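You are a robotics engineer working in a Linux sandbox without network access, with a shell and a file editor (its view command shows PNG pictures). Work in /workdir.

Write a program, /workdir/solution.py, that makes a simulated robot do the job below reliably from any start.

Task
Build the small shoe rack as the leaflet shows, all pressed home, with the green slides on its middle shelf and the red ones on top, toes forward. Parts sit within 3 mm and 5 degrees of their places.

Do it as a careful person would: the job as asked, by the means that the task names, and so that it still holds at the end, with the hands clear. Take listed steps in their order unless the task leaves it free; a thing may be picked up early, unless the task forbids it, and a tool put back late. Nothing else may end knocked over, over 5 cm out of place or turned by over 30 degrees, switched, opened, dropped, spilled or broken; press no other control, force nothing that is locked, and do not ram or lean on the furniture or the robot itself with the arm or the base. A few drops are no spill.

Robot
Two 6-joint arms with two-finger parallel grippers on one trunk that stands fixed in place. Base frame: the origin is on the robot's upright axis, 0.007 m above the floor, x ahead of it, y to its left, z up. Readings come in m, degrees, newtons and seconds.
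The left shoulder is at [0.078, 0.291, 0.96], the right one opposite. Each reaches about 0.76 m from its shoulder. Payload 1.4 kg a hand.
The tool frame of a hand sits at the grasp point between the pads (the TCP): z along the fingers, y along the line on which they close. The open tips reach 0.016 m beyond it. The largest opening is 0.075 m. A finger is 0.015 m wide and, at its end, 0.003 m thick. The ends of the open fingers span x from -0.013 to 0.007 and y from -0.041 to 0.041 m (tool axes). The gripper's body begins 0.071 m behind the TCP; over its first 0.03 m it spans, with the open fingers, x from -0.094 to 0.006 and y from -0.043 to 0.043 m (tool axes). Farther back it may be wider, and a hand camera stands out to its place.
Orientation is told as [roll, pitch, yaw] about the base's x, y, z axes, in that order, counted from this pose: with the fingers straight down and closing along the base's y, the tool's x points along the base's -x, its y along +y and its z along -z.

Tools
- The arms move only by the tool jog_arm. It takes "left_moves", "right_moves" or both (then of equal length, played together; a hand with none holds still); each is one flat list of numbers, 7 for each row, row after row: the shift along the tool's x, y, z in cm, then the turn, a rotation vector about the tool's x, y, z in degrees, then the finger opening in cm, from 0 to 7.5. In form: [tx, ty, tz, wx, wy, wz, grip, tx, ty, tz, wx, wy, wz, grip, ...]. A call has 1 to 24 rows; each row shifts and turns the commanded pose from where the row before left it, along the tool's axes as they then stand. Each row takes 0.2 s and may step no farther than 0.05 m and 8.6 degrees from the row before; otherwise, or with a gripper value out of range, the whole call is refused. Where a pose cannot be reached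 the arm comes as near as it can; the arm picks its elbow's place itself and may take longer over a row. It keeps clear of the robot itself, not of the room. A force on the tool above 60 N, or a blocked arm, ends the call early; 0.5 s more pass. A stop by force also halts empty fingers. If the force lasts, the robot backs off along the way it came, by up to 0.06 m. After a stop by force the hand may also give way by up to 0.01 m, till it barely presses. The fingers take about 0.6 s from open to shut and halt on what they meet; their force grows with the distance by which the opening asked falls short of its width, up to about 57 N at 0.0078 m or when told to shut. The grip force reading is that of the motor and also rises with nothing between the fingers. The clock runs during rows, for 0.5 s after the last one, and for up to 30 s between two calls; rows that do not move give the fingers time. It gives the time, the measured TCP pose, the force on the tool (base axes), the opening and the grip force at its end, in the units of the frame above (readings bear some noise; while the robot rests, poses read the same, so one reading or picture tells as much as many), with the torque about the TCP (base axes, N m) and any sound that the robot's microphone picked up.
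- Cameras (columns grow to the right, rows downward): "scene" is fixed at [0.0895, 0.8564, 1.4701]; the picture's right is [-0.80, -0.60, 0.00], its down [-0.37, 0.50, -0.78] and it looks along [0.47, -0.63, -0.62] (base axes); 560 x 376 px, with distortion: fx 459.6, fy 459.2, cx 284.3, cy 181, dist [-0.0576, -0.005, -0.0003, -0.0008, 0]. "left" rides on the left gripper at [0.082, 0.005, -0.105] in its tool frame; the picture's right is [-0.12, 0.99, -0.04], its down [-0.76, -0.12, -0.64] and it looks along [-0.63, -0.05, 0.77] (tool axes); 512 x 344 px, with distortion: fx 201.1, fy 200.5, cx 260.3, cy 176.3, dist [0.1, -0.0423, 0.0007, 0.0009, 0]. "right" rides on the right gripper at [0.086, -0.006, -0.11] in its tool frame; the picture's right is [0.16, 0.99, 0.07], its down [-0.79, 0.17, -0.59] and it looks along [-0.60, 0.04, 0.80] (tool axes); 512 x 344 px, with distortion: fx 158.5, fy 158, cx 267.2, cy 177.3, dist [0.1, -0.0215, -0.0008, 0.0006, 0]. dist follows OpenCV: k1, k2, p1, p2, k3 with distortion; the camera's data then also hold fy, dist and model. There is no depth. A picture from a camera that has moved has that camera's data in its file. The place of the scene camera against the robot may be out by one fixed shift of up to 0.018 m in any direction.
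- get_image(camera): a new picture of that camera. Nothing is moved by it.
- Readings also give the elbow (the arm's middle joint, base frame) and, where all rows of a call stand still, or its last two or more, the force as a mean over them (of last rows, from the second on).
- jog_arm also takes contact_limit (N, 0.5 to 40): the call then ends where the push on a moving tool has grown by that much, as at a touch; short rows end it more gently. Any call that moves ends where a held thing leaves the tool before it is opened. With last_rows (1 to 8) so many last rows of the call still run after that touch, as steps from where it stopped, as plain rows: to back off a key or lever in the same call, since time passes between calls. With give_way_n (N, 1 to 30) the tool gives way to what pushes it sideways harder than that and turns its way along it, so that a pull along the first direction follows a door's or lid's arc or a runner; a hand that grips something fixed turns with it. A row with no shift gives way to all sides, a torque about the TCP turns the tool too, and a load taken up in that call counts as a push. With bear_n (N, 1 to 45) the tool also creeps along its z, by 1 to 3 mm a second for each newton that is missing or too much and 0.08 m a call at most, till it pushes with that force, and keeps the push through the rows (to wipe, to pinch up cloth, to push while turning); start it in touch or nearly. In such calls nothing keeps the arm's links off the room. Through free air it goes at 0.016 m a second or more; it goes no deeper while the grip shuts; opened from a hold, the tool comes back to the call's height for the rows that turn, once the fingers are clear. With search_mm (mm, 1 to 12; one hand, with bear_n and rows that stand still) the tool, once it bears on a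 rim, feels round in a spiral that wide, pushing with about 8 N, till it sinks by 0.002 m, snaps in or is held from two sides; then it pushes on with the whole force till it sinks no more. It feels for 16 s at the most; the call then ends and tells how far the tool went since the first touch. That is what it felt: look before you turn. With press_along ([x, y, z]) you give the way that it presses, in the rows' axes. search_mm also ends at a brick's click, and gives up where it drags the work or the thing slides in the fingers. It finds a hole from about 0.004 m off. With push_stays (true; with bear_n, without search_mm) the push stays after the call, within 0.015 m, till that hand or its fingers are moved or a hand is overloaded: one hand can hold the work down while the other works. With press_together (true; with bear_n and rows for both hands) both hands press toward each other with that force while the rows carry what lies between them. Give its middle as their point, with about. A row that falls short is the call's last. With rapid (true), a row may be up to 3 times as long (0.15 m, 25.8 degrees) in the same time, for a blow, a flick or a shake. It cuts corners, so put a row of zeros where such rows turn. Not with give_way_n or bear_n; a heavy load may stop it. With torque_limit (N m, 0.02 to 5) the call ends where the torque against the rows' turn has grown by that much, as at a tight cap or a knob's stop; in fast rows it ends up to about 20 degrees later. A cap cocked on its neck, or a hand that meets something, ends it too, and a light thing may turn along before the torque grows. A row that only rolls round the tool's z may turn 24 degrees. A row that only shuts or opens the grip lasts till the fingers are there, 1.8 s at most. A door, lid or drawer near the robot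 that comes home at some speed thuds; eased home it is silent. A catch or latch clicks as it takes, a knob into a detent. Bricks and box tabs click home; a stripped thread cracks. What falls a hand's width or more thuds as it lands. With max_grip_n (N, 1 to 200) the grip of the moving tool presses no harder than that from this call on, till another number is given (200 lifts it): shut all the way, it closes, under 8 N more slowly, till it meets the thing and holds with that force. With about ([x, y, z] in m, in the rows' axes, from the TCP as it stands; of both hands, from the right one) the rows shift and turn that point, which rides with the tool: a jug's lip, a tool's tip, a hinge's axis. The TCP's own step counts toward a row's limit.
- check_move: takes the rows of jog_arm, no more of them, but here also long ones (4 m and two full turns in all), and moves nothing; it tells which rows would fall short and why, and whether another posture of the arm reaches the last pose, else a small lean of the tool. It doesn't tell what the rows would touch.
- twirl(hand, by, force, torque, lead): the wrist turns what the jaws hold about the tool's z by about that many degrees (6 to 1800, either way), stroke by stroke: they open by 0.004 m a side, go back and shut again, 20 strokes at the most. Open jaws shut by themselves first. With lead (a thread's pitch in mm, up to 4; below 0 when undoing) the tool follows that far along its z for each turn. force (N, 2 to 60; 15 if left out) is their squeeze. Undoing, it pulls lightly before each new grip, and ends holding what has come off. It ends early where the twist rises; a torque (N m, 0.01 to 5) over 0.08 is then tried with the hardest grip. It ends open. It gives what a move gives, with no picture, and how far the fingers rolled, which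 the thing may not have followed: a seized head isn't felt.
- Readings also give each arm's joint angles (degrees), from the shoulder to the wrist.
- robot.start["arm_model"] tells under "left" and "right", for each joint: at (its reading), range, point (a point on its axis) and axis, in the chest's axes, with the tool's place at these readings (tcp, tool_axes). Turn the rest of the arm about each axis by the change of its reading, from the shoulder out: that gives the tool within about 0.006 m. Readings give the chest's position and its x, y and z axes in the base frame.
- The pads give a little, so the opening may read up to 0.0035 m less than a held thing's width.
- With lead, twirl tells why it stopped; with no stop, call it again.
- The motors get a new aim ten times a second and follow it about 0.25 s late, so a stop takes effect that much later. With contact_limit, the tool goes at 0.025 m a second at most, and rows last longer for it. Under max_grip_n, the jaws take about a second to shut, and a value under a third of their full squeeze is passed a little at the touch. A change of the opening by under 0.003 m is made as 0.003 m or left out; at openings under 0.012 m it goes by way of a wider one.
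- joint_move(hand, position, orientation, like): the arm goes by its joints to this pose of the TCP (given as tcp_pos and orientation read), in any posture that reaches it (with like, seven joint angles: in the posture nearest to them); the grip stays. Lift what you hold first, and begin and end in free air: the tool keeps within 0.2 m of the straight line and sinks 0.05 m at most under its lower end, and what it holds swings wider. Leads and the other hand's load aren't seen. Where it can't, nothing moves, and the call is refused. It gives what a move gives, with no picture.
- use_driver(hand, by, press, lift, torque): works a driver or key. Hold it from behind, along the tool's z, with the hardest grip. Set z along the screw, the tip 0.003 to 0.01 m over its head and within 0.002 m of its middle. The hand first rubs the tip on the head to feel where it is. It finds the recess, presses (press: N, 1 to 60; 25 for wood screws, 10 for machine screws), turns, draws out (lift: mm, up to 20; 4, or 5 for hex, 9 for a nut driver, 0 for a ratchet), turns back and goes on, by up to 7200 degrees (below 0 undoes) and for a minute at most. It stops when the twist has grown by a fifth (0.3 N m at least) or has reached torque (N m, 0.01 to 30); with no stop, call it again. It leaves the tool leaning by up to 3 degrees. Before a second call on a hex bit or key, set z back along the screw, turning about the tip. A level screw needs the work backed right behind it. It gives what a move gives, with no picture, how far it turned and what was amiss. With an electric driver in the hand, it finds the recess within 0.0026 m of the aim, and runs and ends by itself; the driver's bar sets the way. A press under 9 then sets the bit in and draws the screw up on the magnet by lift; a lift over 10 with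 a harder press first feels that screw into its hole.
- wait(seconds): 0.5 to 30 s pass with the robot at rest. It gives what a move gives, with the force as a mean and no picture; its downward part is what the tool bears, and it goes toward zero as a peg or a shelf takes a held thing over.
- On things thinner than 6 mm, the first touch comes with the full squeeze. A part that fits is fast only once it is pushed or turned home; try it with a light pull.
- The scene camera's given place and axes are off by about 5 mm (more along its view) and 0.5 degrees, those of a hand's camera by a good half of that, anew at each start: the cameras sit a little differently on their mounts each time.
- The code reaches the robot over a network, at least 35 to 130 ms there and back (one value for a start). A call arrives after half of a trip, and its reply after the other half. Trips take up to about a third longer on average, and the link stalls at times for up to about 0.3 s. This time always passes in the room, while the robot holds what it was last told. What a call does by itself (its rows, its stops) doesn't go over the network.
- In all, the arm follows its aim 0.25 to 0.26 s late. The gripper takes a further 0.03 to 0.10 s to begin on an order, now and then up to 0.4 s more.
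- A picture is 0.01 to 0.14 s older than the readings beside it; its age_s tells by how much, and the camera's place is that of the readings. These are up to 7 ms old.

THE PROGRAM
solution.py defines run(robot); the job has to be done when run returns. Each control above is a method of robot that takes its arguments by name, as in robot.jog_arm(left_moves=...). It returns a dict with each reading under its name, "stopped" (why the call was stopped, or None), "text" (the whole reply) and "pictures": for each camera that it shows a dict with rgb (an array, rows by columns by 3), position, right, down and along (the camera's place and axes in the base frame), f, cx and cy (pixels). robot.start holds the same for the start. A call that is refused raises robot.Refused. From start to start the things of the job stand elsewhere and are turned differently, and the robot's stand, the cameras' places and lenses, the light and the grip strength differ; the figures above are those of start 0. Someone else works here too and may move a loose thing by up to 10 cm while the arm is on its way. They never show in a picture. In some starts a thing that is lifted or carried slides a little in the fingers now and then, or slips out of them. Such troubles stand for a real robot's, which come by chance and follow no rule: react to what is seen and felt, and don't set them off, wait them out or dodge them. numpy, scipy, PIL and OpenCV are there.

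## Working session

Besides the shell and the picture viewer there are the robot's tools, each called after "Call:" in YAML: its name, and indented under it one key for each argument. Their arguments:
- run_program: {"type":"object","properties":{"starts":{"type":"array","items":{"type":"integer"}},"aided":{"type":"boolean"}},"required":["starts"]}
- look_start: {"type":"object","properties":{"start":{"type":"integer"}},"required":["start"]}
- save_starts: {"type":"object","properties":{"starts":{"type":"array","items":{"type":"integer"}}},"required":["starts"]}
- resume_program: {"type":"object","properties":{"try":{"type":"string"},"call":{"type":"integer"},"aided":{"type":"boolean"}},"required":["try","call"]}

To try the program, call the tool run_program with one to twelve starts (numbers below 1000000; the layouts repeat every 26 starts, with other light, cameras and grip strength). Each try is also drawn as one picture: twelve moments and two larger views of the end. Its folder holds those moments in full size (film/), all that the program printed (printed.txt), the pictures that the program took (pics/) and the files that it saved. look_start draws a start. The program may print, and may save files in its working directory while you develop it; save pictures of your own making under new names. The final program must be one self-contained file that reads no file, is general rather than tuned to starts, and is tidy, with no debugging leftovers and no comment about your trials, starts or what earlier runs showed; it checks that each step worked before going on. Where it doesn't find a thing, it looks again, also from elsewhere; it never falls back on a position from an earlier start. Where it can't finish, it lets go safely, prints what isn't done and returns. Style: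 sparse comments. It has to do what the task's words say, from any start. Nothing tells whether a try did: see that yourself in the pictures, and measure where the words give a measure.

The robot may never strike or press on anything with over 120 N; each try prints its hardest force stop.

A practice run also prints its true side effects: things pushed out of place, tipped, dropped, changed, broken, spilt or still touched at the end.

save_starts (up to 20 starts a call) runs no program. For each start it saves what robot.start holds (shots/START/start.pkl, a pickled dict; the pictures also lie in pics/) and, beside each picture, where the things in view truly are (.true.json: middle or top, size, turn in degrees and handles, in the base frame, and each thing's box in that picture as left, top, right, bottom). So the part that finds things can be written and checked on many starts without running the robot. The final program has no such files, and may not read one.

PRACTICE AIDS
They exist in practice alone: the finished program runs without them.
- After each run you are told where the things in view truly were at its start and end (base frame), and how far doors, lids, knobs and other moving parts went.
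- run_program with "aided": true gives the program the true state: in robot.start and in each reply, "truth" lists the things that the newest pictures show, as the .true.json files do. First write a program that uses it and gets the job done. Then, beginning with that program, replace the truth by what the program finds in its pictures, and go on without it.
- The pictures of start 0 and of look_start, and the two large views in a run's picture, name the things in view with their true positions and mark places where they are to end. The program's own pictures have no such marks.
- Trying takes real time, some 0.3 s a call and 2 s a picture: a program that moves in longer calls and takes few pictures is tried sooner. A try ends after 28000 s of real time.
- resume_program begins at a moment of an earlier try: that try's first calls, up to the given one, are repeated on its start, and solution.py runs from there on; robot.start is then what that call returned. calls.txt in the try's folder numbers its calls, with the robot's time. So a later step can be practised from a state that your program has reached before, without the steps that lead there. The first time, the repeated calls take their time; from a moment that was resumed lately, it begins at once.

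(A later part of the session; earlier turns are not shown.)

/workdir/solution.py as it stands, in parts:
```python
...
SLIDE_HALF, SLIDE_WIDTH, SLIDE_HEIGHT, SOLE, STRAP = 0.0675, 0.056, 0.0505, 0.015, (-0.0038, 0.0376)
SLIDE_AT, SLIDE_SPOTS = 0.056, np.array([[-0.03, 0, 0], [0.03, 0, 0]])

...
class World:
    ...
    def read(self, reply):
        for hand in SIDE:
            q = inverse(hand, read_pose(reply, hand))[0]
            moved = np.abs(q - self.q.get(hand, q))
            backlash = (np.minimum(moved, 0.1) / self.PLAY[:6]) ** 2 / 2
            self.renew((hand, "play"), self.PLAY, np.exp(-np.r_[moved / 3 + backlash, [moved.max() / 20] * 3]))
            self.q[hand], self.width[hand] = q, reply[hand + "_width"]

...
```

Call:
run_program:
  starts: [260,261,262,263,264,265,266,267,268,269]

```text
start 260: the program ran to its end; ended at 998 s after 771 calls; force stops 0; side effects: none; picture: runs/066_start260/film.png
truly, at the start (base frame, m): small blue shelf middle [0.548, 0.076, 0.759], turned -88.0 degrees; small green slide middle [0.398, 0.409, 0.769], turned 28.0 degrees; small green slide middle [0.543, 0.46, 0.769], turned -178.0 degrees; small red slide middle [0.446, -0.339, 0.769], turned 9.0 degrees; small red slide middle [0.615, -0.324, 0.769], turned 12.0 degrees; small cream shelf middle [0.532, -0.167, 0.759], turned 0.0 degrees; small pink shelf middle [0.466, 0.303, 0.759], turned -165.0 degrees; short tube middle [0.405, -0.053, 0.811], turned 18.0 degrees; short tube middle [0.359, -0.055, 0.811], turned 171.0 degrees; short tube middle [0.402, 0.014, 0.811], turned 82.0 degrees; short tube middle [0.356, 0.012, 0.811], turned -16.0 degrees; short tube middle [0.399, 0.081, 0.811], turned -179.0 degrees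; short tube middle [0.353, 0.079, 0.811], turned 3.0 degrees; short tube middle [0.396, 0.148, 0.811], turned -175.0 degrees; short tube middle [0.35, 0.146, 0.811], turned -59.0 degrees; tube block middle [0.378, 0.046, 0.757], turned 93.0 degrees
truly, at the end (base frame, m): small blue shelf middle [0.548, 0.076, 0.759], turned -88.0 degrees; small green slide middle [0.547, 0.129, 0.922], turned -178.0 degrees; small green slide middle [0.549, 0.023, 0.922], turned -178.0 degrees; small red slide middle [0.549, 0.022, 1.047], turned -179.0 degrees; small red slide middle [0.546, 0.13, 1.047], turned -178.0 degrees; small cream shelf middle [0.548, 0.076, 0.884], turned -88.0 degrees; small pink shelf middle [0.548, 0.076, 1.009], turned 91.0 degrees; short tube middle [0.612, -0.054, 0.823], turned -43.0 degrees; short tube middle [0.492, -0.058, 0.823], turned 124.0 degrees; short tube middle [0.605, 0.21, 0.823], turned -174.0 degrees; short tube middle [0.492, -0.058, 0.948], turned -62.0 degrees; short tube middle [0.484, 0.207, 0.823], turned -179.0 degrees; short tube middle [0.484, 0.207, 0.948], turned 91.0 degrees; short tube middle [0.612, -0.054, 0.948], turned 125.0 degrees; short tube middle [0.605, 0.21, 0.948], turned 14.0 degrees

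start 261: the program ran to its end; ended at 1155 s after 910 calls; force stops 0; side effects: none; picture: runs/066_start261/film.png
truly, at the start (base frame, m): small blue shelf middle [0.575, 0.02, 0.762], turned -113.0 degrees; small green slide middle [0.519, 0.422, 0.772], turned 8.0 degrees; small green slide middle [0.567, -0.358, 0.772], turned 155.0 degrees; small red slide middle [0.7, 0.387, 0.772], turned 173.0 degrees; small red slide middle [0.41, -0.319, 0.772], turned 16.0 degrees; small cream shelf middle [0.579, 0.269, 0.762], turned -9.0 degrees; small pink shelf middle [0.532, -0.217, 0.762], turned -18.0 degrees; short tube middle [0.467, 0.157, 0.815], turned -175.0 degrees; short tube middle [0.51, 0.14, 0.815], turned 137.0 degrees; short tube middle [0.442, 0.094, 0.815], turned 102.0 degrees; short tube middle [0.485, 0.077, 0.815], turned 43.0 degrees; short tube middle [0.417, 0.031, 0.815], turned 92.0 degrees; short tube middle [0.46, 0.014, 0.815], turned 175.0 degrees; short tube middle [0.392, -0.032, 0.815], turned 71.0 degrees; short tube middle [0.435, -0.049, 0.815], turned 85.0 degrees; tube block middle [0.451, 0.054, 0.76], turned -112.0 degrees
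truly, at the end (base frame, m): small blue shelf middle [0.574, 0.019, 0.762], turned -112.0 degrees; small green slide middle [0.595, 0.069, 0.927], turned 158.0 degrees; small green slide middle [0.553, -0.031, 0.927], turned 158.0 degrees; small red slide middle [0.594, 0.069, 1.052], turned 158.0 degrees; small red slide middle [0.552, -0.033, 1.052], turned 158.0 degrees; small cream shelf middle [0.574, 0.019, 0.888], turned -112.0 degrees; small pink shelf middle [0.574, 0.019, 1.013], turned 68.0 degrees; short tube middle [0.68, 0.119, 0.826], turned -131.0 degrees; short tube middle [0.568, 0.165, 0.826], turned -178.0 degrees; short tube middle [0.579, -0.127, 0.826], turned 71.0 degrees; short tube middle [0.68, 0.118, 0.952], turned 14.0 degrees; short tube middle [0.467, -0.081, 0.826], turned 107.0 degrees; short tube middle [0.568, 0.165, 0.952], turned 159.0 degrees; short tube middle [0.579, -0.127, 0.952], turned 40.0 degrees; short tube middle [0.467, -0.081, 0.952], turned 144.0 degrees

start 262: the program ran to its end; ended at 1169 s after 864 calls; force stops 0; side effects: none; picture: runs/066_start262/film.png
truly, at the start (base frame, m): small blue shelf middle [0.568, -0.034, 0.763], turned -93.0 degrees; small green slide middle [0.398, -0.421, 0.775], turned 7.0 degrees; small green slide middle [0.559, -0.445, 0.775], turned -162.0 degrees; small red slide middle [0.461, 0.385, 0.775], turned -139.0 degrees; small red slide middle [0.592, 0.37, 0.775], turned 12.0 degrees; small cream shelf middle [0.484, 0.224, 0.763], turned 4.0 degrees; small pink shelf middle [0.445, -0.292, 0.758], turned -180.0 degrees; short tube middle [0.421, -0.15, 0.822], turned -12.0 degrees; short tube middle [0.37, -0.15, 0.822], turned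 81.0 degrees; short tube middle [0.422, -0.075, 0.822], turned -69.0 degrees; short tube middle [0.37, -0.074, 0.822], turned -57.0 degrees; short tube middle [0.423, 0.0, 0.822], turned -10.0 degrees; short tube middle [0.371, 0.001, 0.822], turned 33.0 degrees; short tube middle [0.424, 0.076, 0.822], turned -135.0 degrees; short tube middle [0.372, 0.076, 0.822], turned -146.0 degrees; tube block middle [0.397, -0.037, 0.761], turned 89.0 degrees
truly, at the end (base frame, m): small blue shelf middle [0.564, -0.036, 0.763], turned -93.0 degrees; small green slide middle [0.562, -0.096, 0.947], turned 178.0 degrees; small green slide middle [0.565, 0.023, 0.947], turned 178.0 degrees; small red slide middle [0.566, 0.023, 1.087], turned 178.0 degrees; small red slide middle [0.561, -0.096, 1.087], turned 178.0 degrees; small cream shelf middle [0.564, -0.036, 0.904], turned -92.0 degrees; small pink shelf middle [0.564, -0.036, 1.044], turned -92.0 degrees; short tube middle [0.49, -0.182, 0.976], turned -75.0 degrees; short tube middle [0.626, -0.188, 0.976], turned 50.0 degrees; short tube middle [0.503, 0.115, 0.976], turned 5.0 degrees; short tube middle [0.49, -0.182, 0.835], turned -34.0 degrees; short tube middle [0.638, 0.109, 0.976], turned 2.0 degrees; short tube middle [0.625, -0.188, 0.835], turned -29.0 degrees; short tube middle [0.638, 0.109, 0.835], turned -31.0 degrees; short tube middle [0.503, 0.115, 0.835], turned -58.0 degrees; tube block middle [0.399, -0.037, 0.761], turned 90.0 degrees

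start 263: the program ran to its end; ended at 1081 s after 835 calls; force stops 0; side effects: none; picture: runs/066_start263/film.png
truly, at the start (base frame, m): small blue shelf middle [0.536, 0.178, 0.76], turned -82.0 degrees; small green slide middle [0.512, 0.578, 0.771], turned 5.0 degrees; small green slide middle [0.606, -0.2, 0.771], turned 1.0 degrees; small red slide middle [0.439, -0.227, 0.771], turned 1.0 degrees; small red slide middle [0.335, 0.549, 0.771], turned 5.0 degrees; small cream shelf middle [0.384, 0.427, 0.755], turned 7.0 degrees; small pink shelf middle [0.517, -0.077, 0.76], turned 7.0 degrees; short tube middle [0.41, 0.044, 0.819], turned 139.0 degrees; short tube middle [0.358, 0.043, 0.819], turned 84.0 degrees; short tube middle [0.407, 0.12, 0.819], turned 147.0 degrees; short tube middle [0.356, 0.118, 0.819], turned -152.0 degrees; short tube middle [0.405, 0.195, 0.819], turned 158.0 degrees; short tube middle [0.353, 0.193, 0.819], turned -136.0 degrees; short tube middle [0.402, 0.27, 0.819], turned -106.0 degrees; short tube middle [0.351, 0.268, 0.819], turned -6.0 degrees; tube block middle [0.38, 0.156, 0.758], turned 92.0 degrees
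truly, at the end (base frame, m): small blue shelf middle [0.532, 0.18, 0.76], turned -82.0 degrees; small green slide middle [0.541, 0.121, 0.943], turned -171.0 degrees; small green slide middle [0.523, 0.239, 0.943], turned -172.0 degrees; small red slide middle [0.542, 0.121, 1.083], turned -171.0 degrees; small red slide middle [0.524, 0.24, 1.083], turned -172.0 degrees; small cream shelf middle [0.532, 0.18, 0.9], turned -82.0 degrees; small pink shelf middle [0.532, 0.18, 1.04], turned 98.0 degrees; short tube middle [0.444, 0.317, 0.972], turned 130.0 degrees; short tube middle [0.486, 0.024, 0.972], turned 105.0 degrees; short tube middle [0.577, 0.336, 0.972], turned -176.0 degrees; short tube middle [0.62, 0.043, 0.972], turned -146.0 degrees; short tube middle [0.486, 0.024, 0.832], turned -151.0 degrees; short tube middle [0.444, 0.317, 0.832], turned 171.0 degrees; short tube middle [0.578, 0.336, 0.832], turned -70.0 degrees; short tube middle [0.619, 0.043, 0.832], turned 30.0 degrees; tube block middle [0.384, 0.155, 0.758], turned 92.0 degrees

start 264: the program ran to its end; ended at 1115 s after 877 calls; force stops 0; side effects: none; picture: runs/066_start264/film.png
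truly, at the start (base frame, m): small blue shelf middle [0.597, 0.027, 0.772], turned -93.0 degrees; small green slide middle [0.497, 0.421, 0.782], turned 20.0 degrees; small green slide middle [0.583, -0.37, 0.782], turned -26.0 degrees; small red slide middle [0.436, -0.361, 0.782], turned -15.0 degrees; small red slide middle [0.668, 0.406, 0.782], turned -171.0 degrees; small cream shelf middle [0.533, -0.21, 0.772], turned -3.0 degrees; small pink shelf middle [0.592, 0.272, 0.772], turned -176.0 degrees; short tube middle [0.45, -0.081, 0.827], turned -48.0 degrees; short tube middle [0.402, -0.076, 0.827], turned 36.0 degrees; short tube middle [0.456, -0.011, 0.827], turned 125.0 degrees; short tube middle [0.408, -0.006, 0.827], turned -21.0 degrees; short tube middle [0.463, 0.059, 0.827], turned 8.0 degrees; short tube middle [0.415, 0.063, 0.827], turned -116.0 degrees; short tube middle [0.47, 0.129, 0.827], turned 24.0 degrees; short tube middle [0.422, 0.133, 0.827], turned -103.0 degrees; tube block middle [0.436, 0.026, 0.77], turned 85.0 degrees
truly, at the end (base frame, m): small blue shelf middle [0.599, 0.027, 0.772], turned -94.0 degrees; small green slide middle [0.594, -0.029, 0.943], turned 177.0 degrees; small green slide middle [0.602, 0.083, 0.943], turned 177.0 degrees; small red slide middle [0.602, 0.083, 1.074], turned 176.0 degrees; small red slide middle [0.596, -0.03, 1.074], turned 176.0 degrees; small cream shelf middle [0.599, 0.027, 0.903], turned 86.0 degrees; small pink shelf middle [0.599, 0.027, 1.033], turned 86.0 degrees; short tube middle [0.653, -0.115, 0.839], turned -150.0 degrees; short tube middle [0.67, 0.161, 0.839], turned 68.0 degrees; short tube middle [0.527, -0.107, 0.839], turned 83.0 degrees; short tube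 middle [0.653, -0.115, 0.969], turned -48.0 degrees; short tube middle [0.545, 0.169, 0.839], turned 69.0 degrees; short tube middle [0.527, -0.107, 0.969], turned 142.0 degrees; short tube middle [0.545, 0.169, 0.969], turned 101.0 degrees; short tube middle [0.67, 0.161, 0.969], turned -101.0 degrees

start 265: the program ran to its end; ended at 1003 s after 805 calls; force stops 0; side effects: none; picture: runs/066_start265/film.png
truly, at the start (base frame, m): small blue shelf middle [0.532, -0.069, 0.764], turned -99.0 degrees; small green slide middle [0.44, -0.453, 0.774], turned 144.0 degrees; small green slide middle [0.631, 0.295, 0.774], turned -22.0 degrees; small red slide middle [0.293, -0.4, 0.774], turned 167.0 degrees; small red slide middle [0.484, 0.34, 0.774], turned 159.0 degrees; small cream shelf middle [0.478, 0.205, 0.759], turned -13.0 degrees; small pink shelf middle [0.408, -0.297, 0.764], turned -15.0 degrees; short tube middle [0.356, -0.139, 0.818], turned -152.0 degrees; short tube middle [0.31, -0.126, 0.818], turned 9.0 degrees; short tube middle [0.375, -0.072, 0.818], turned -153.0 degrees; short tube middle [0.329, -0.059, 0.818], turned 166.0 degrees; short tube middle [0.393, -0.005, 0.818], turned 10.0 degrees; short tube middle [0.347, 0.008, 0.818], turned -73.0 degrees; short tube middle [0.411, 0.062, 0.818], turned -91.0 degrees; short tube middle [0.365, 0.075, 0.818], turned 107.0 degrees; tube block middle [0.361, -0.032, 0.762], turned 75.0 degrees
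truly, at the end (base frame, m): small blue shelf middle [0.532, -0.071, 0.764], turned -98.0 degrees; small green slide middle [0.54, -0.015, 0.933], turned 171.0 degrees; small green slide middle [0.524, -0.127, 0.933], turned 173.0 degrees; small red slide middle [0.525, -0.127, 1.062], turned 171.0 degrees; small red slide middle [0.54, -0.016, 1.062], turned 172.0 degrees; small cream shelf middle [0.532, -0.071, 0.893], turned -98.0 degrees; small pink shelf middle [0.532, -0.071, 1.022], turned 82.0 degrees; short tube middle [0.49, 0.074, 0.959], turned -100.0 degrees; short tube middle [0.451, -0.197, 0.959], turned -74.0 degrees; short tube middle [0.574, -0.215, 0.959], turned 108.0 degrees; short tube middle [0.451, -0.197, 0.83], turned 128.0 degrees; short tube middle [0.49, 0.074, 0.83], turned 16.0 degrees; short tube middle [0.613, 0.056, 0.959], turned -51.0 degrees; short tube middle [0.574, -0.215, 0.83], turned 172.0 degrees; short tube middle [0.614, 0.056, 0.83], turned 143.0 degrees; tube block middle [0.364, -0.033, 0.762], turned 75.0 degrees

start 266: the program ran to its end; ended at 1120 s after 849 calls; force stops 0; side effects: none; picture: runs/066_start266/film.png
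truly, at the start (base frame, m): small blue shelf middle [0.426, 0.019, 0.775], turned 80.0 degrees; small green slide middle [0.366, 0.446, 0.784], turned -17.0 degrees; small green slide middle [0.388, -0.333, 0.784], turned -7.0 degrees; small red slide middle [0.522, 0.411, 0.784], turned 174.0 degrees; small red slide middle [0.221, -0.331, 0.784], turned 171.0 degrees; small cream shelf middle [0.364, 0.323, 0.769], turned 171.0 degrees; small pink shelf middle [0.348, -0.21, 0.775], turned 173.0 degrees; short tube middle [0.274, -0.046, 0.826], turned -25.0 degrees; short tube middle [0.231, -0.031, 0.826], turned -79.0 degrees; short tube middle [0.295, 0.018, 0.826], turned -58.0 degrees; short tube middle [0.252, 0.032, 0.826], turned -132.0 degrees; short tube middle [0.316, 0.081, 0.826], turned 110.0 degrees; short tube middle [0.273, 0.095, 0.826], turned 48.0 degrees; short tube middle [0.338, 0.144, 0.826], turned 86.0 degrees; short tube middle [0.294, 0.159, 0.826], turned 83.0 degrees; tube block middle [0.284, 0.057, 0.773], turned 72.0 degrees
truly, at the end (base frame, m): small blue shelf middle [0.424, 0.017, 0.775], turned 80.0 degrees; small green slide middle [0.414, -0.035, 0.937], turned 170.0 degrees; small green slide middle [0.433, 0.069, 0.937], turned 170.0 degrees; small red slide middle [0.414, -0.035, 1.061], turned 171.0 degrees; small red slide middle [0.432, 0.069, 1.061], turned 170.0 degrees; small cream shelf middle [0.424, 0.017, 0.899], turned 80.0 degrees; small pink shelf middle [0.424, 0.017, 1.023], turned -100.0 degrees; short tube middle [0.388, 0.157, 0.962], turned 59.0 degrees; short tube middle [0.342, -0.102, 0.962], turned -130.0 degrees; short tube middle [0.46, -0.123, 0.962], turned -80.0 degrees; short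 tube middle [0.342, -0.102, 0.838], turned 162.0 degrees; short tube middle [0.388, 0.157, 0.838], turned 73.0 degrees; short tube middle [0.506, 0.136, 0.962], turned 131.0 degrees; short tube middle [0.46, -0.123, 0.838], turned -25.0 degrees; short tube middle [0.506, 0.136, 0.838], turned 166.0 degrees

start 267: the program ran to its end; ended at 1292 s after 961 calls; force stops 0; side effects: none; picture: runs/066_start267/film.png
truly, at the start (base frame, m): small blue shelf middle [0.552, -0.068, 0.767], turned -71.0 degrees; small green slide middle [0.426, -0.48, 0.776], turned 39.0 degrees; small green slide middle [0.539, 0.322, 0.776], turned 20.0 degrees; small red slide middle [0.379, 0.284, 0.776], turned 171.0 degrees; small red slide middle [0.726, -0.424, 0.776], turned 4.0 degrees; small cream shelf middle [0.472, 0.172, 0.767], turned -163.0 degrees; small pink shelf middle [0.524, -0.311, 0.767], turned -161.0 degrees; short tube middle [0.415, -0.195, 0.817], turned -93.0 degrees; short tube middle [0.371, -0.2, 0.817], turned -144.0 degrees; short tube middle [0.408, -0.131, 0.817], turned -152.0 degrees; short tube middle [0.364, -0.135, 0.817], turned -7.0 degrees; short tube middle [0.402, -0.066, 0.817], turned 72.0 degrees; short tube middle [0.357, -0.071, 0.817], turned -176.0 degrees; short tube middle [0.395, -0.002, 0.817], turned 161.0 degrees; short tube middle [0.351, -0.006, 0.817], turned 52.0 degrees; tube block middle [0.383, -0.101, 0.765], turned 96.0 degrees
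truly, at the end (base frame, m): small blue shelf middle [0.555, -0.073, 0.767], turned -71.0 degrees; small green slide middle [0.536, -0.024, 0.924], turned -159.0 degrees; small green slide middle [0.572, -0.123, 0.924], turned -160.0 degrees; small red slide middle [0.538, -0.024, 1.045], turned -160.0 degrees; small red slide middle [0.573, -0.122, 1.045], turned -161.0 degrees; small cream shelf middle [0.555, -0.073, 0.887], turned 109.0 degrees; small pink shelf middle [0.555, -0.073, 1.007], turned -71.0 degrees; short tube middle [0.458, 0.028, 0.949], turned -110.0 degrees; short tube middle [0.543, -0.213, 0.949], turned 139.0 degrees; short tube middle [0.568, 0.066, 0.949], turned -139.0 degrees; short tube middle [0.458, 0.028, 0.828], turned -10.0 degrees; short tube middle [0.543, -0.213, 0.828], turned 102.0 degrees; short tube middle [0.652, -0.174, 0.949], turned 168.0 degrees; short tube middle [0.568, 0.066, 0.828], turned 126.0 degrees; tube block middle [0.388, -0.1, 0.765], turned 96.0 degrees

start 268: the program ran to its end; ended at 976 s after 811 calls; force stops 0; side effects: none; picture: runs/066_start268/film.png
truly, at the start (base frame, m): small blue shelf middle [0.487, -0.008, 0.773], turned -110.0 degrees; small green slide middle [0.414, -0.359, 0.783], turned 169.0 degrees; small green slide middle [0.63, 0.378, 0.783], turned -152.0 degrees; small red slide middle [0.276, -0.337, 0.783], turned 143.0 degrees; small red slide middle [0.442, 0.423, 0.783], turned 172.0 degrees; small cream shelf middle [0.393, -0.234, 0.773], turned -14.0 degrees; small pink shelf middle [0.473, 0.272, 0.773], turned 166.0 degrees; short tube middle [0.344, -0.04, 0.825], turned 144.0 degrees; short tube middle [0.299, -0.03,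 0.825], turned -85.0 degrees; short tube middle [0.358, 0.025, 0.825], turned 127.0 degrees; short tube middle [0.313, 0.035, 0.825], turned -105.0 degrees; short tube middle [0.372, 0.091, 0.825], turned 32.0 degrees; short tube middle [0.327, 0.1, 0.825], turned 140.0 degrees; short tube middle [0.386, 0.156, 0.825], turned 168.0 degrees; short tube middle [0.341, 0.166, 0.825], turned 29.0 degrees; tube block middle [0.342, 0.063, 0.771], turned 78.0 degrees
truly, at the end (base frame, m): small blue shelf middle [0.492, -0.008, 0.773], turned -109.0 degrees; small green slide middle [0.475, -0.059, 0.936], turned 160.0 degrees; small green slide middle [0.511, 0.041, 0.936], turned 161.0 degrees; small red slide middle [0.475, -0.058, 1.06], turned 161.0 degrees; small red slide middle [0.51, 0.042, 1.06], turned 161.0 degrees; small cream shelf middle [0.492, -0.008, 0.897], turned 70.0 degrees; small pink shelf middle [0.492, -0.008, 1.022], turned 70.0 degrees; short tube middle [0.593, 0.096, 0.837], turned -91.0 degrees; short tube middle [0.392, -0.112, 0.837], turned -93.0 degrees; short tube middle [0.505, -0.152, 0.837], turned 88.0 degrees; short tube middle [0.48, 0.136, 0.837], turned -172.0 degrees; short tube middle [0.505, -0.152, 0.961], turned -9.0 degrees; short tube middle [0.593, 0.095, 0.961], turned -151.0 degrees; short tube middle [0.392, -0.112, 0.961], turned 175.0 degrees; short tube middle [0.48, 0.136, 0.961], turned 108.0 degrees

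start 269: the program ran to its end; ended at 1056 s after 781 calls; force stops 0; side effects: none; picture: runs/066_start269/film.png
truly, at the start (base frame, m): small blue shelf middle [0.478, 0.017, 0.761], turned -105.0 degrees; small green slide middle [0.238, -0.347, 0.771], turned 133.0 degrees; small green slide middle [0.383, -0.369, 0.771], turned 161.0 degrees; small red slide middle [0.482, 0.422, 0.771], turned 6.0 degrees; small red slide middle [0.618, 0.381, 0.771], turned 0.0 degrees; small cream shelf middle [0.374, -0.221, 0.761], turned 164.0 degrees; small pink shelf middle [0.504, 0.277, 0.761], turned 165.0 degrees; short tube middle [0.32, -0.043, 0.817], turned -52.0 degrees; short tube middle [0.274, -0.027, 0.817], turned 52.0 degrees; short tube middle [0.344, 0.025, 0.817], turned -85.0 degrees; short tube middle [0.298, 0.042, 0.817], turned 17.0 degrees; short tube middle [0.368, 0.094, 0.817], turned 12.0 degrees; short tube middle [0.322, 0.11, 0.817], turned 173.0 degrees; short tube middle [0.392, 0.162, 0.817], turned -160.0 degrees; short tube middle [0.345, 0.178, 0.817], turned 145.0 degrees; tube block middle [0.333, 0.068, 0.759], turned 71.0 degrees
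truly, at the end (base frame, m): small blue shelf middle [0.478, 0.016, 0.761], turned -105.0 degrees; small green slide middle [0.463, -0.038, 0.937], turned 166.0 degrees; small green slide middle [0.494, 0.071, 0.937], turned 165.0 degrees; small red slide middle [0.492, 0.071, 1.072], turned 164.0 degrees; small red slide middle [0.462, -0.041, 1.072], turned 165.0 degrees; small cream shelf middle [0.478, 0.016, 0.895], turned -105.0 degrees; small pink shelf middle [0.478, 0.016, 1.03], turned 75.0 degrees; short tube middle [0.578, 0.136, 0.83], turned 58.0 degrees; short tube middle [0.378, -0.105, 0.83], turned 101.0 degrees; short tube middle [0.504, -0.139, 0.83], turned 144.0 degrees; short tube middle [0.452, 0.17, 0.83], turned -23.0 degrees; short tube middle [0.503, -0.139, 0.964], turned -29.0 degrees; short tube middle [0.578, 0.136, 0.964], turned -108.0 degrees; short tube middle [0.378, -0.105, 0.964], turned 129.0 degrees; short tube middle [0.453, 0.17, 0.964], turned -137.0 degrees
```

```bash
cd /workdir && cmp solution.py old/final_b.py && wc -c runs/066_*/printed.txt; ls runs/066_start267 runs/066_start267/film; cat > /tmp/m.py <<'EOF'
import numpy as np
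# shelf xy, shelf heights, two tubes along one long side, slides (x, y, z, yaw)
D={260:((.548,.076),(.759,.884,1.009),((.612,-.054),(.605,.21)),[(.547,.129,.922,-178),(.549,.023,.922,-178),(.549,.022,1.047,-179),(.546,.13,1.047,-178)]),
261:((.574,.019),(.762,.888,1.013),((.579,-.127),(.68,.119)),[(.595,.069,.927,158),(.553,-.031,.927,158),(.594,.069,1.052,158),(.552,-.033,1.052,158)]),
262:((.564,-.036),(.763,.904,1.044),((.625,-.188),(.638,.109)),[(.562,-.096,.947,178),(.565,.023,.947,178),(.566,.023,1.087,178),(.561,-.096,1.087,178)]),
263:((.532,.18),(.76,.9,1.04),((.619,.043),(.578,.336)),[(.541,.121,.943,-171),(.523,.239,.943,-172),(.542,.121,1.083,-171),(.524,.24,1.083,-172)]),
264:((.599,.027),(.772,.903,1.033),((.653,-.115),(.67,.161)),[(.594,-.029,.943,177),(.602,.083,.943,177),(.602,.083,1.074,176),(.596,-.03,1.074,176)]),
265:((.532,-.071),(.764,.893,1.022),((.574,-.215),(.614,.056)),[(.54,-.015,.933,171),(.524,-.127,.933,173),(.525,-.127,1.062,171),(.54,-.016,1.062,172)]),
266:((.424,.017),(.775,.899,1.023),((.46,-.123),(.506,.136)),[(.414,-.035,.937,170),(.433,.069,.937,170),(.414,-.035,1.061,171),(.432,.069,1.061,170)]),
267:((.555,-.073),(.767,.887,1.007),((.652,-.174),(.568,.066)),[(.536,-.024,.924,-159),(.572,-.123,.924,-160),(.538,-.024,1.045,-160),(.573,-.122,1.045,-161)]),
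268:((.492,-.008),(.773,.897,1.022),((.505,-.152),(.593,.096)),[(.475,-.059,.936,160),(.511,.041,.936,161),(.475,-.058,1.06,161),(.51,.042,1.06,161)]),
269:((.478,.016),(.761,.895,1.03),((.504,-.139),(.578,.136)),[(.463,-.038,.937,166),(.494,.071,.937,165),(.492,.071,1.072,164),(.462,-.041,1.072,165)])}
ns={};exec(open('solution.py').read(),ns)
for k,(c,z,t,S) in D.items():
    u=np.subtract(t[1],t[0]);s=np.hypot(*u)/2/ns['CORNERS'][:,0].max();u/=np.hypot(*u);yaw=np.degrees(np.arctan2(u[1],u[0]))+90
    e=[min(np.hypot(*(np.subtract(p[:2],c)-w*ns['SLIDE_AT']*s*u)) for w in (1,-1))*1000 for p in S]
    print(k,'s %.3f'%s,'slides mm',np.round(e,1),'deg',np.round([(p[3]-yaw+180)%360-180 for p in S],1),'storeys off mm',np.round((np.diff(z)-ns['STOREY']*s)*1000,1))
EOF
python /tmp/m.py; python - <<'EOF'
import cv2,glob,numpy as np
ims=[]
for d in sorted(glob.glob('/workdir/runs/066_*')):
    F=sorted(glob.glob(d+'/pics/*_scene.png'),key=lambda f:int(f.split('/')[-1].split('_')[0]));im=cv2.imread(F[-1])[0:300,120:440]
    cv2.putText(im,d[-3:],(3,16),0,.6,(0,255,255),2);ims.append(im)
cv2.imwrite('/workdir/v/a.png',np.vstack([np.hstack(ims[:5]),np.hstack(ims[5:])]))
EOF
```

```text
0 runs/066_start260/printed.txt
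0 runs/066_start261/printed.txt
0 runs/066_start262/printed.txt
0 runs/066_start263/printed.txt
0 runs/066_start264/printed.txt
0 runs/066_start265/printed.txt
0 runs/066_start266/printed.txt
0 runs/066_start267/printed.txt
0 runs/066_start268/printed.txt
0 runs/066_start269/printed.txt
0 total
runs/066_start267:
calls.txt
film
film.png
pics
printed.txt
solution.py

runs/066_start267/film:
00_0s.png
01_453s.png
02_707s.png
03_842s.png
04_914s.png
05_1083s.png
06_1140s.png
07_1206s.png
08_1230s.png
09_1246s.png
10_1275s.png
11_1292s.png
260 s 0.960 slides mm [0.8 0.8 0.5 0.6] deg [ 0.5  0.5 -0.5  0.5] storeys off mm [-2.6 -2.6]
261 s 0.966 slides mm [0.5 0.5 0.6 2.4] deg [0.3 0.3 0.3 0.3] storeys off mm [-2.5 -3.5]
262 s 1.080 slides mm [0.8 2.2 1.6 0.6] deg [0.5 0.5 0.5 0.5] storeys off mm [-2.7 -3.7]
263 s 1.075 slides mm [0.9 0.9 1.8 0.5] deg [1. 0. 1. 0.] storeys off mm [-3. -3.]
264 s 1.005 slides mm [1.5 0.5 0.5 1. ] deg [ 0.5  0.5 -0.5 -0.5] storeys off mm [-2.6 -3.6]
265 s 0.995 slides mm [0.9 0.9 1.4 0.2] deg [-0.6  1.4 -0.6  0.4] storeys off mm [-3.4 -3.4]
266 s 0.956 slides mm [1.  0.8 1.  1.5] deg [0.1 0.1 1.1 0.1] storeys off mm [-3.1 -3.1]
267 s 0.924 slides mm [1.9 1.2 0.2 0.9] deg [ 1.7  0.7  0.7 -0.3] storeys off mm [-2.9 -2.9]
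268 s 0.956 slides mm [1.1 1.8 1.  0.5] deg [-0.5  0.5  0.5  0.5] storeys off mm [-3.2 -2.2]
269 s 1.035 slides mm [2.  1.3 1.4 1.4] deg [ 1.1  0.1 -0.9  0.1] storeys off mm [-3.6 -2.6]
```

View /workdir/v/a.png

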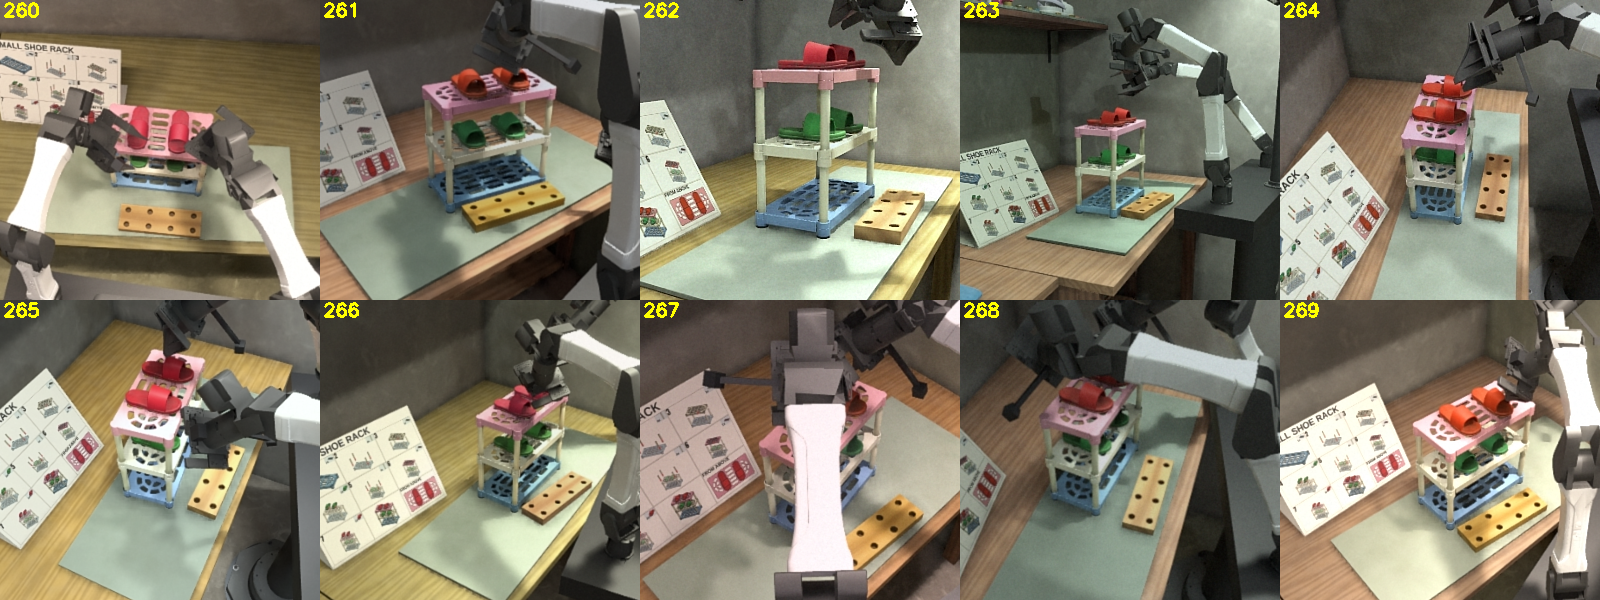

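View /workdir/runs/066_start267/film.png

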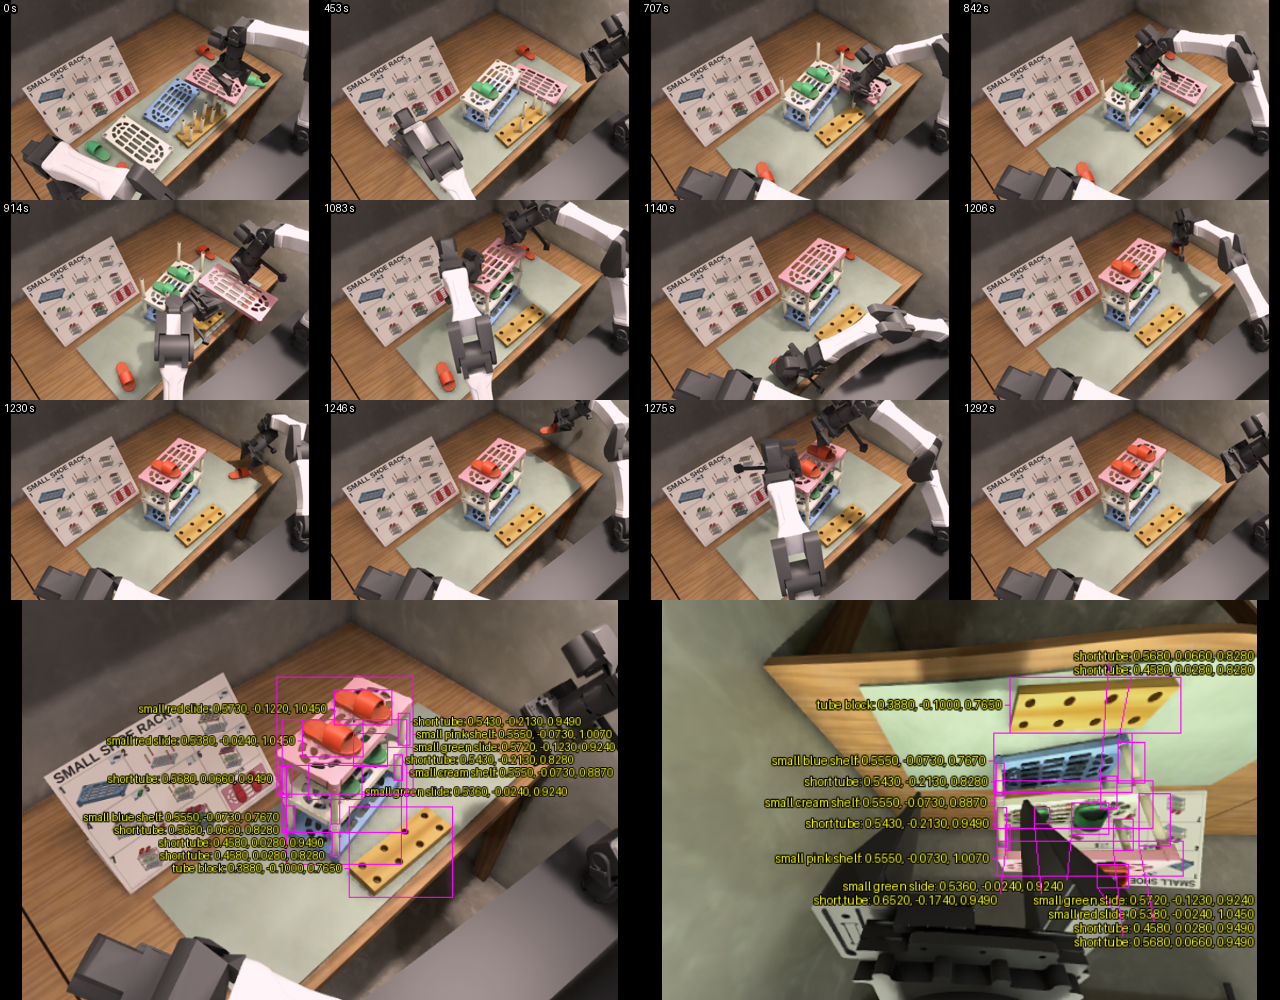

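```bash
cd /workdir && grep -n -E "STOREY|CORNERS =|TUBE_LENGTH,|SOCKET_DEPTH|SHELF_HEIGHT" src/shapes.py | cut -c1-170; sed -n 1,60p src/shapes.py | cut -c1-150; head -c 600 runs/066_start267/calls.txt; echo; for d in runs/066_*; do echo $d $(grep -c -i -E "left the|thud|stopped" $d/calls.txt); done
```

```text
5:SHELF_HALF, SHELF_HEIGHT, PLATE, SKIRT = np.array([0.1476, 0.0726]), 0.030, 0.004, 0.019
6:BOSS_AT, BOSS_RADIUS, SOCKET_DEPTH = np.array([0.1376, 0.0625]), 0.0124, 0.012
7:CORNERS = np.array([[-1, 1, 0], [1, 1, 0], [-1, -1, 0], [1, -1, 0]]) * np.r_[BOSS_AT, 0]
11:STOREY = TUBE_LENGTH + SHELF_HEIGHT - 2 * SOCKET_DEPTH
79:    arc(BOSS_AT, BOSS_RADIUS, -25, 115, 6, 1, SHELF_HEIGHT)
117:BOSS = np.vstack([ring(BOSS_RADIUS, 0), ring(BOSS_RADIUS, -SHELF_HEIGHT)])
119:              [PLATE_BOX] + [[c - [0.011, 0.011, SHELF_HEIGHT], c + [0.011, 0.011, 0]] for c in CORNERS], shelf_pattern())


# ---------------------------------------------------------------- shapes, at their nominal size

SHELF_HALF, SHELF_HEIGHT, PLATE, SKIRT = np.array([0.1476, 0.0726]), 0.030, 0.004, 0.019
BOSS_AT, BOSS_RADIUS, SOCKET_DEPTH = np.array([0.1376, 0.0625]), 0.0124, 0.012
CORNERS = np.array([[-1, 1, 0], [1, 1, 0], [-1, -1, 0], [1, -1, 0]]) * np.r_[BOSS_AT, 0]
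SLOT_PITCH, RIM_AT = np.array([0.0564, 0.0255]), 0.0659
HUBS = np.array([[-0.0868, 0, 0], [0.0868, 0, 0]])
TUBE_RADIUS, TUBE_LENGTH = 0.008, 0.127
STOREY = TUBE_LENGTH + SHELF_HEIGHT - 2 * SOCKET_DEPTH
BLOCK_HALF, BLOCK_HEIGHT, HOLE_PITCH = np.array([0.13, 0.042]), 0.026, np.array([0.07, 0.048])
BLOCK_HOLES = np.array([[*HOLE_PITCH * [i - 1.5, j - 0.5], 0.006] for i in range(4) for j in range(2)])
SLIDE_HALF, SLIDE_WIDTH, SLIDE_HEIGHT, SOLE, STRAP = 0.0675, 0.056, 0.0505, 0.015, (-0.0038, 0.0376)
SLIDE_AT, SLIDE_SPOTS = 0.056, np.array([[-0.03, 0, 0], [0.03, 0, 0]])


def ring(radius, z, n=24):
    a = np.linspace(0, 2 * np.pi, n, endpoint=False)
    return np.stack([radius * np.cos(a), radius * np.sin(a), np.full(n, z)], 1)


def box_corners(low, high):
    return np.array(list(itertools.product(*zip(low, high))), float)


def silhouette(pieces, eye, step):
    """Outline of convex pieces seen from eye. Rows: point, tangent, outward direction, wall depth."""
    ahead = unit(np.vstack(pieces).mean(0) - eye)
    across = np.linalg.svd(ahead[None])[2][1:]

    def flat(P):
        return np.float32(1000 * (P - eye) @ across.T / np.maximum((P - eye) @ ahead, 1e-3)[:, None])

    hulls = [piece[cv2.convexHull(flat(piece), returnPoints=False)[:, 0]] for piece in pieces]
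    rows = []
    for hull in hulls:
        sides = np.roll(hull, -1, 0) - hull
        run = np.r_[0, np.cumsum(length(np.cross(sides, unit(hull - eye))))]
        at = np.interp(np.arange(step / 2, run[-1], step), run, np.arange(len(run)))
        k = at.astype(int)
        P = hull[k] + (at - k)[:, None] * sides[k]
        out = unit(np.cross(sides[k], P - eye))
        out *= np.sign((out * (P - hull.mean(0))).sum(1))[:, None]
        keep = np.ones(len(P), bool)
        for other in (flat(h) for h in hulls if h is not hull):
            a, b = flat(P + 0.0005 * out)[:, None] - other, np.roll(other, -1, 0) - other
            turn = a[..., 0] * b[:, 1] - a[..., 1] * b[:, 0]
            keep &= (turn > 0).any(1) & (turn < 0).any(1)
        rows.append(np.c_[P, unit(sides[k]), out, np.zeros(len(P))][keep])
    return np.vstack(rows)


def shelf_pattern():
    """Edges of a shelf's top face, in the rows of silhouette."""
    rows = []

    def line(a, b, out, n, wall=PLATE):
        rows.extend([*np.add(a, t * np.subtract(b, a)), *out, wall] for t in (np.arange(n) + 0.5) / n)

1 10.7 s joint_move
2 12.8 s jog_arm
3 13.7 s joint_move
4 15.9 s jog_arm
5 16.1 s get_image
6 16.2 s get_image
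7 16.4 s get_image
8 22.7 s jog_arm
9 25.0 s jog_arm
10 25.1 s get_image
11 25.3 s get_image
12 25.4 s get_image
13 29.8 s jog_arm
14 32.7 s jog_arm
15 32.9 s get_image
16 33.0 s get_image
17 33.2 s get_image
18 38.1 s jog_arm
19 43.0 s jog_arm
20 43.2 s get_image
21 43.4 s get_image
22 45.2 s jog_arm
23 45.4 s get_image
24 45.5 s get_image
25 48.2 s jog_arm
26 48.4 s get_image
27 48.5 s get_image
28 50.4 s jog_arm
29 52.5 s jog_arm
30 54.8 s jog_arm
31 55.0 s get_image
32 57.4 s jog
runs/066_start260 0
runs/066_start261 0
runs/066_start262 0
runs/066_start263 0
runs/066_start264 0
runs/066_start265 0
runs/066_start266 0
runs/066_start267 0
runs/066_start268 0
runs/066_start269 0
```

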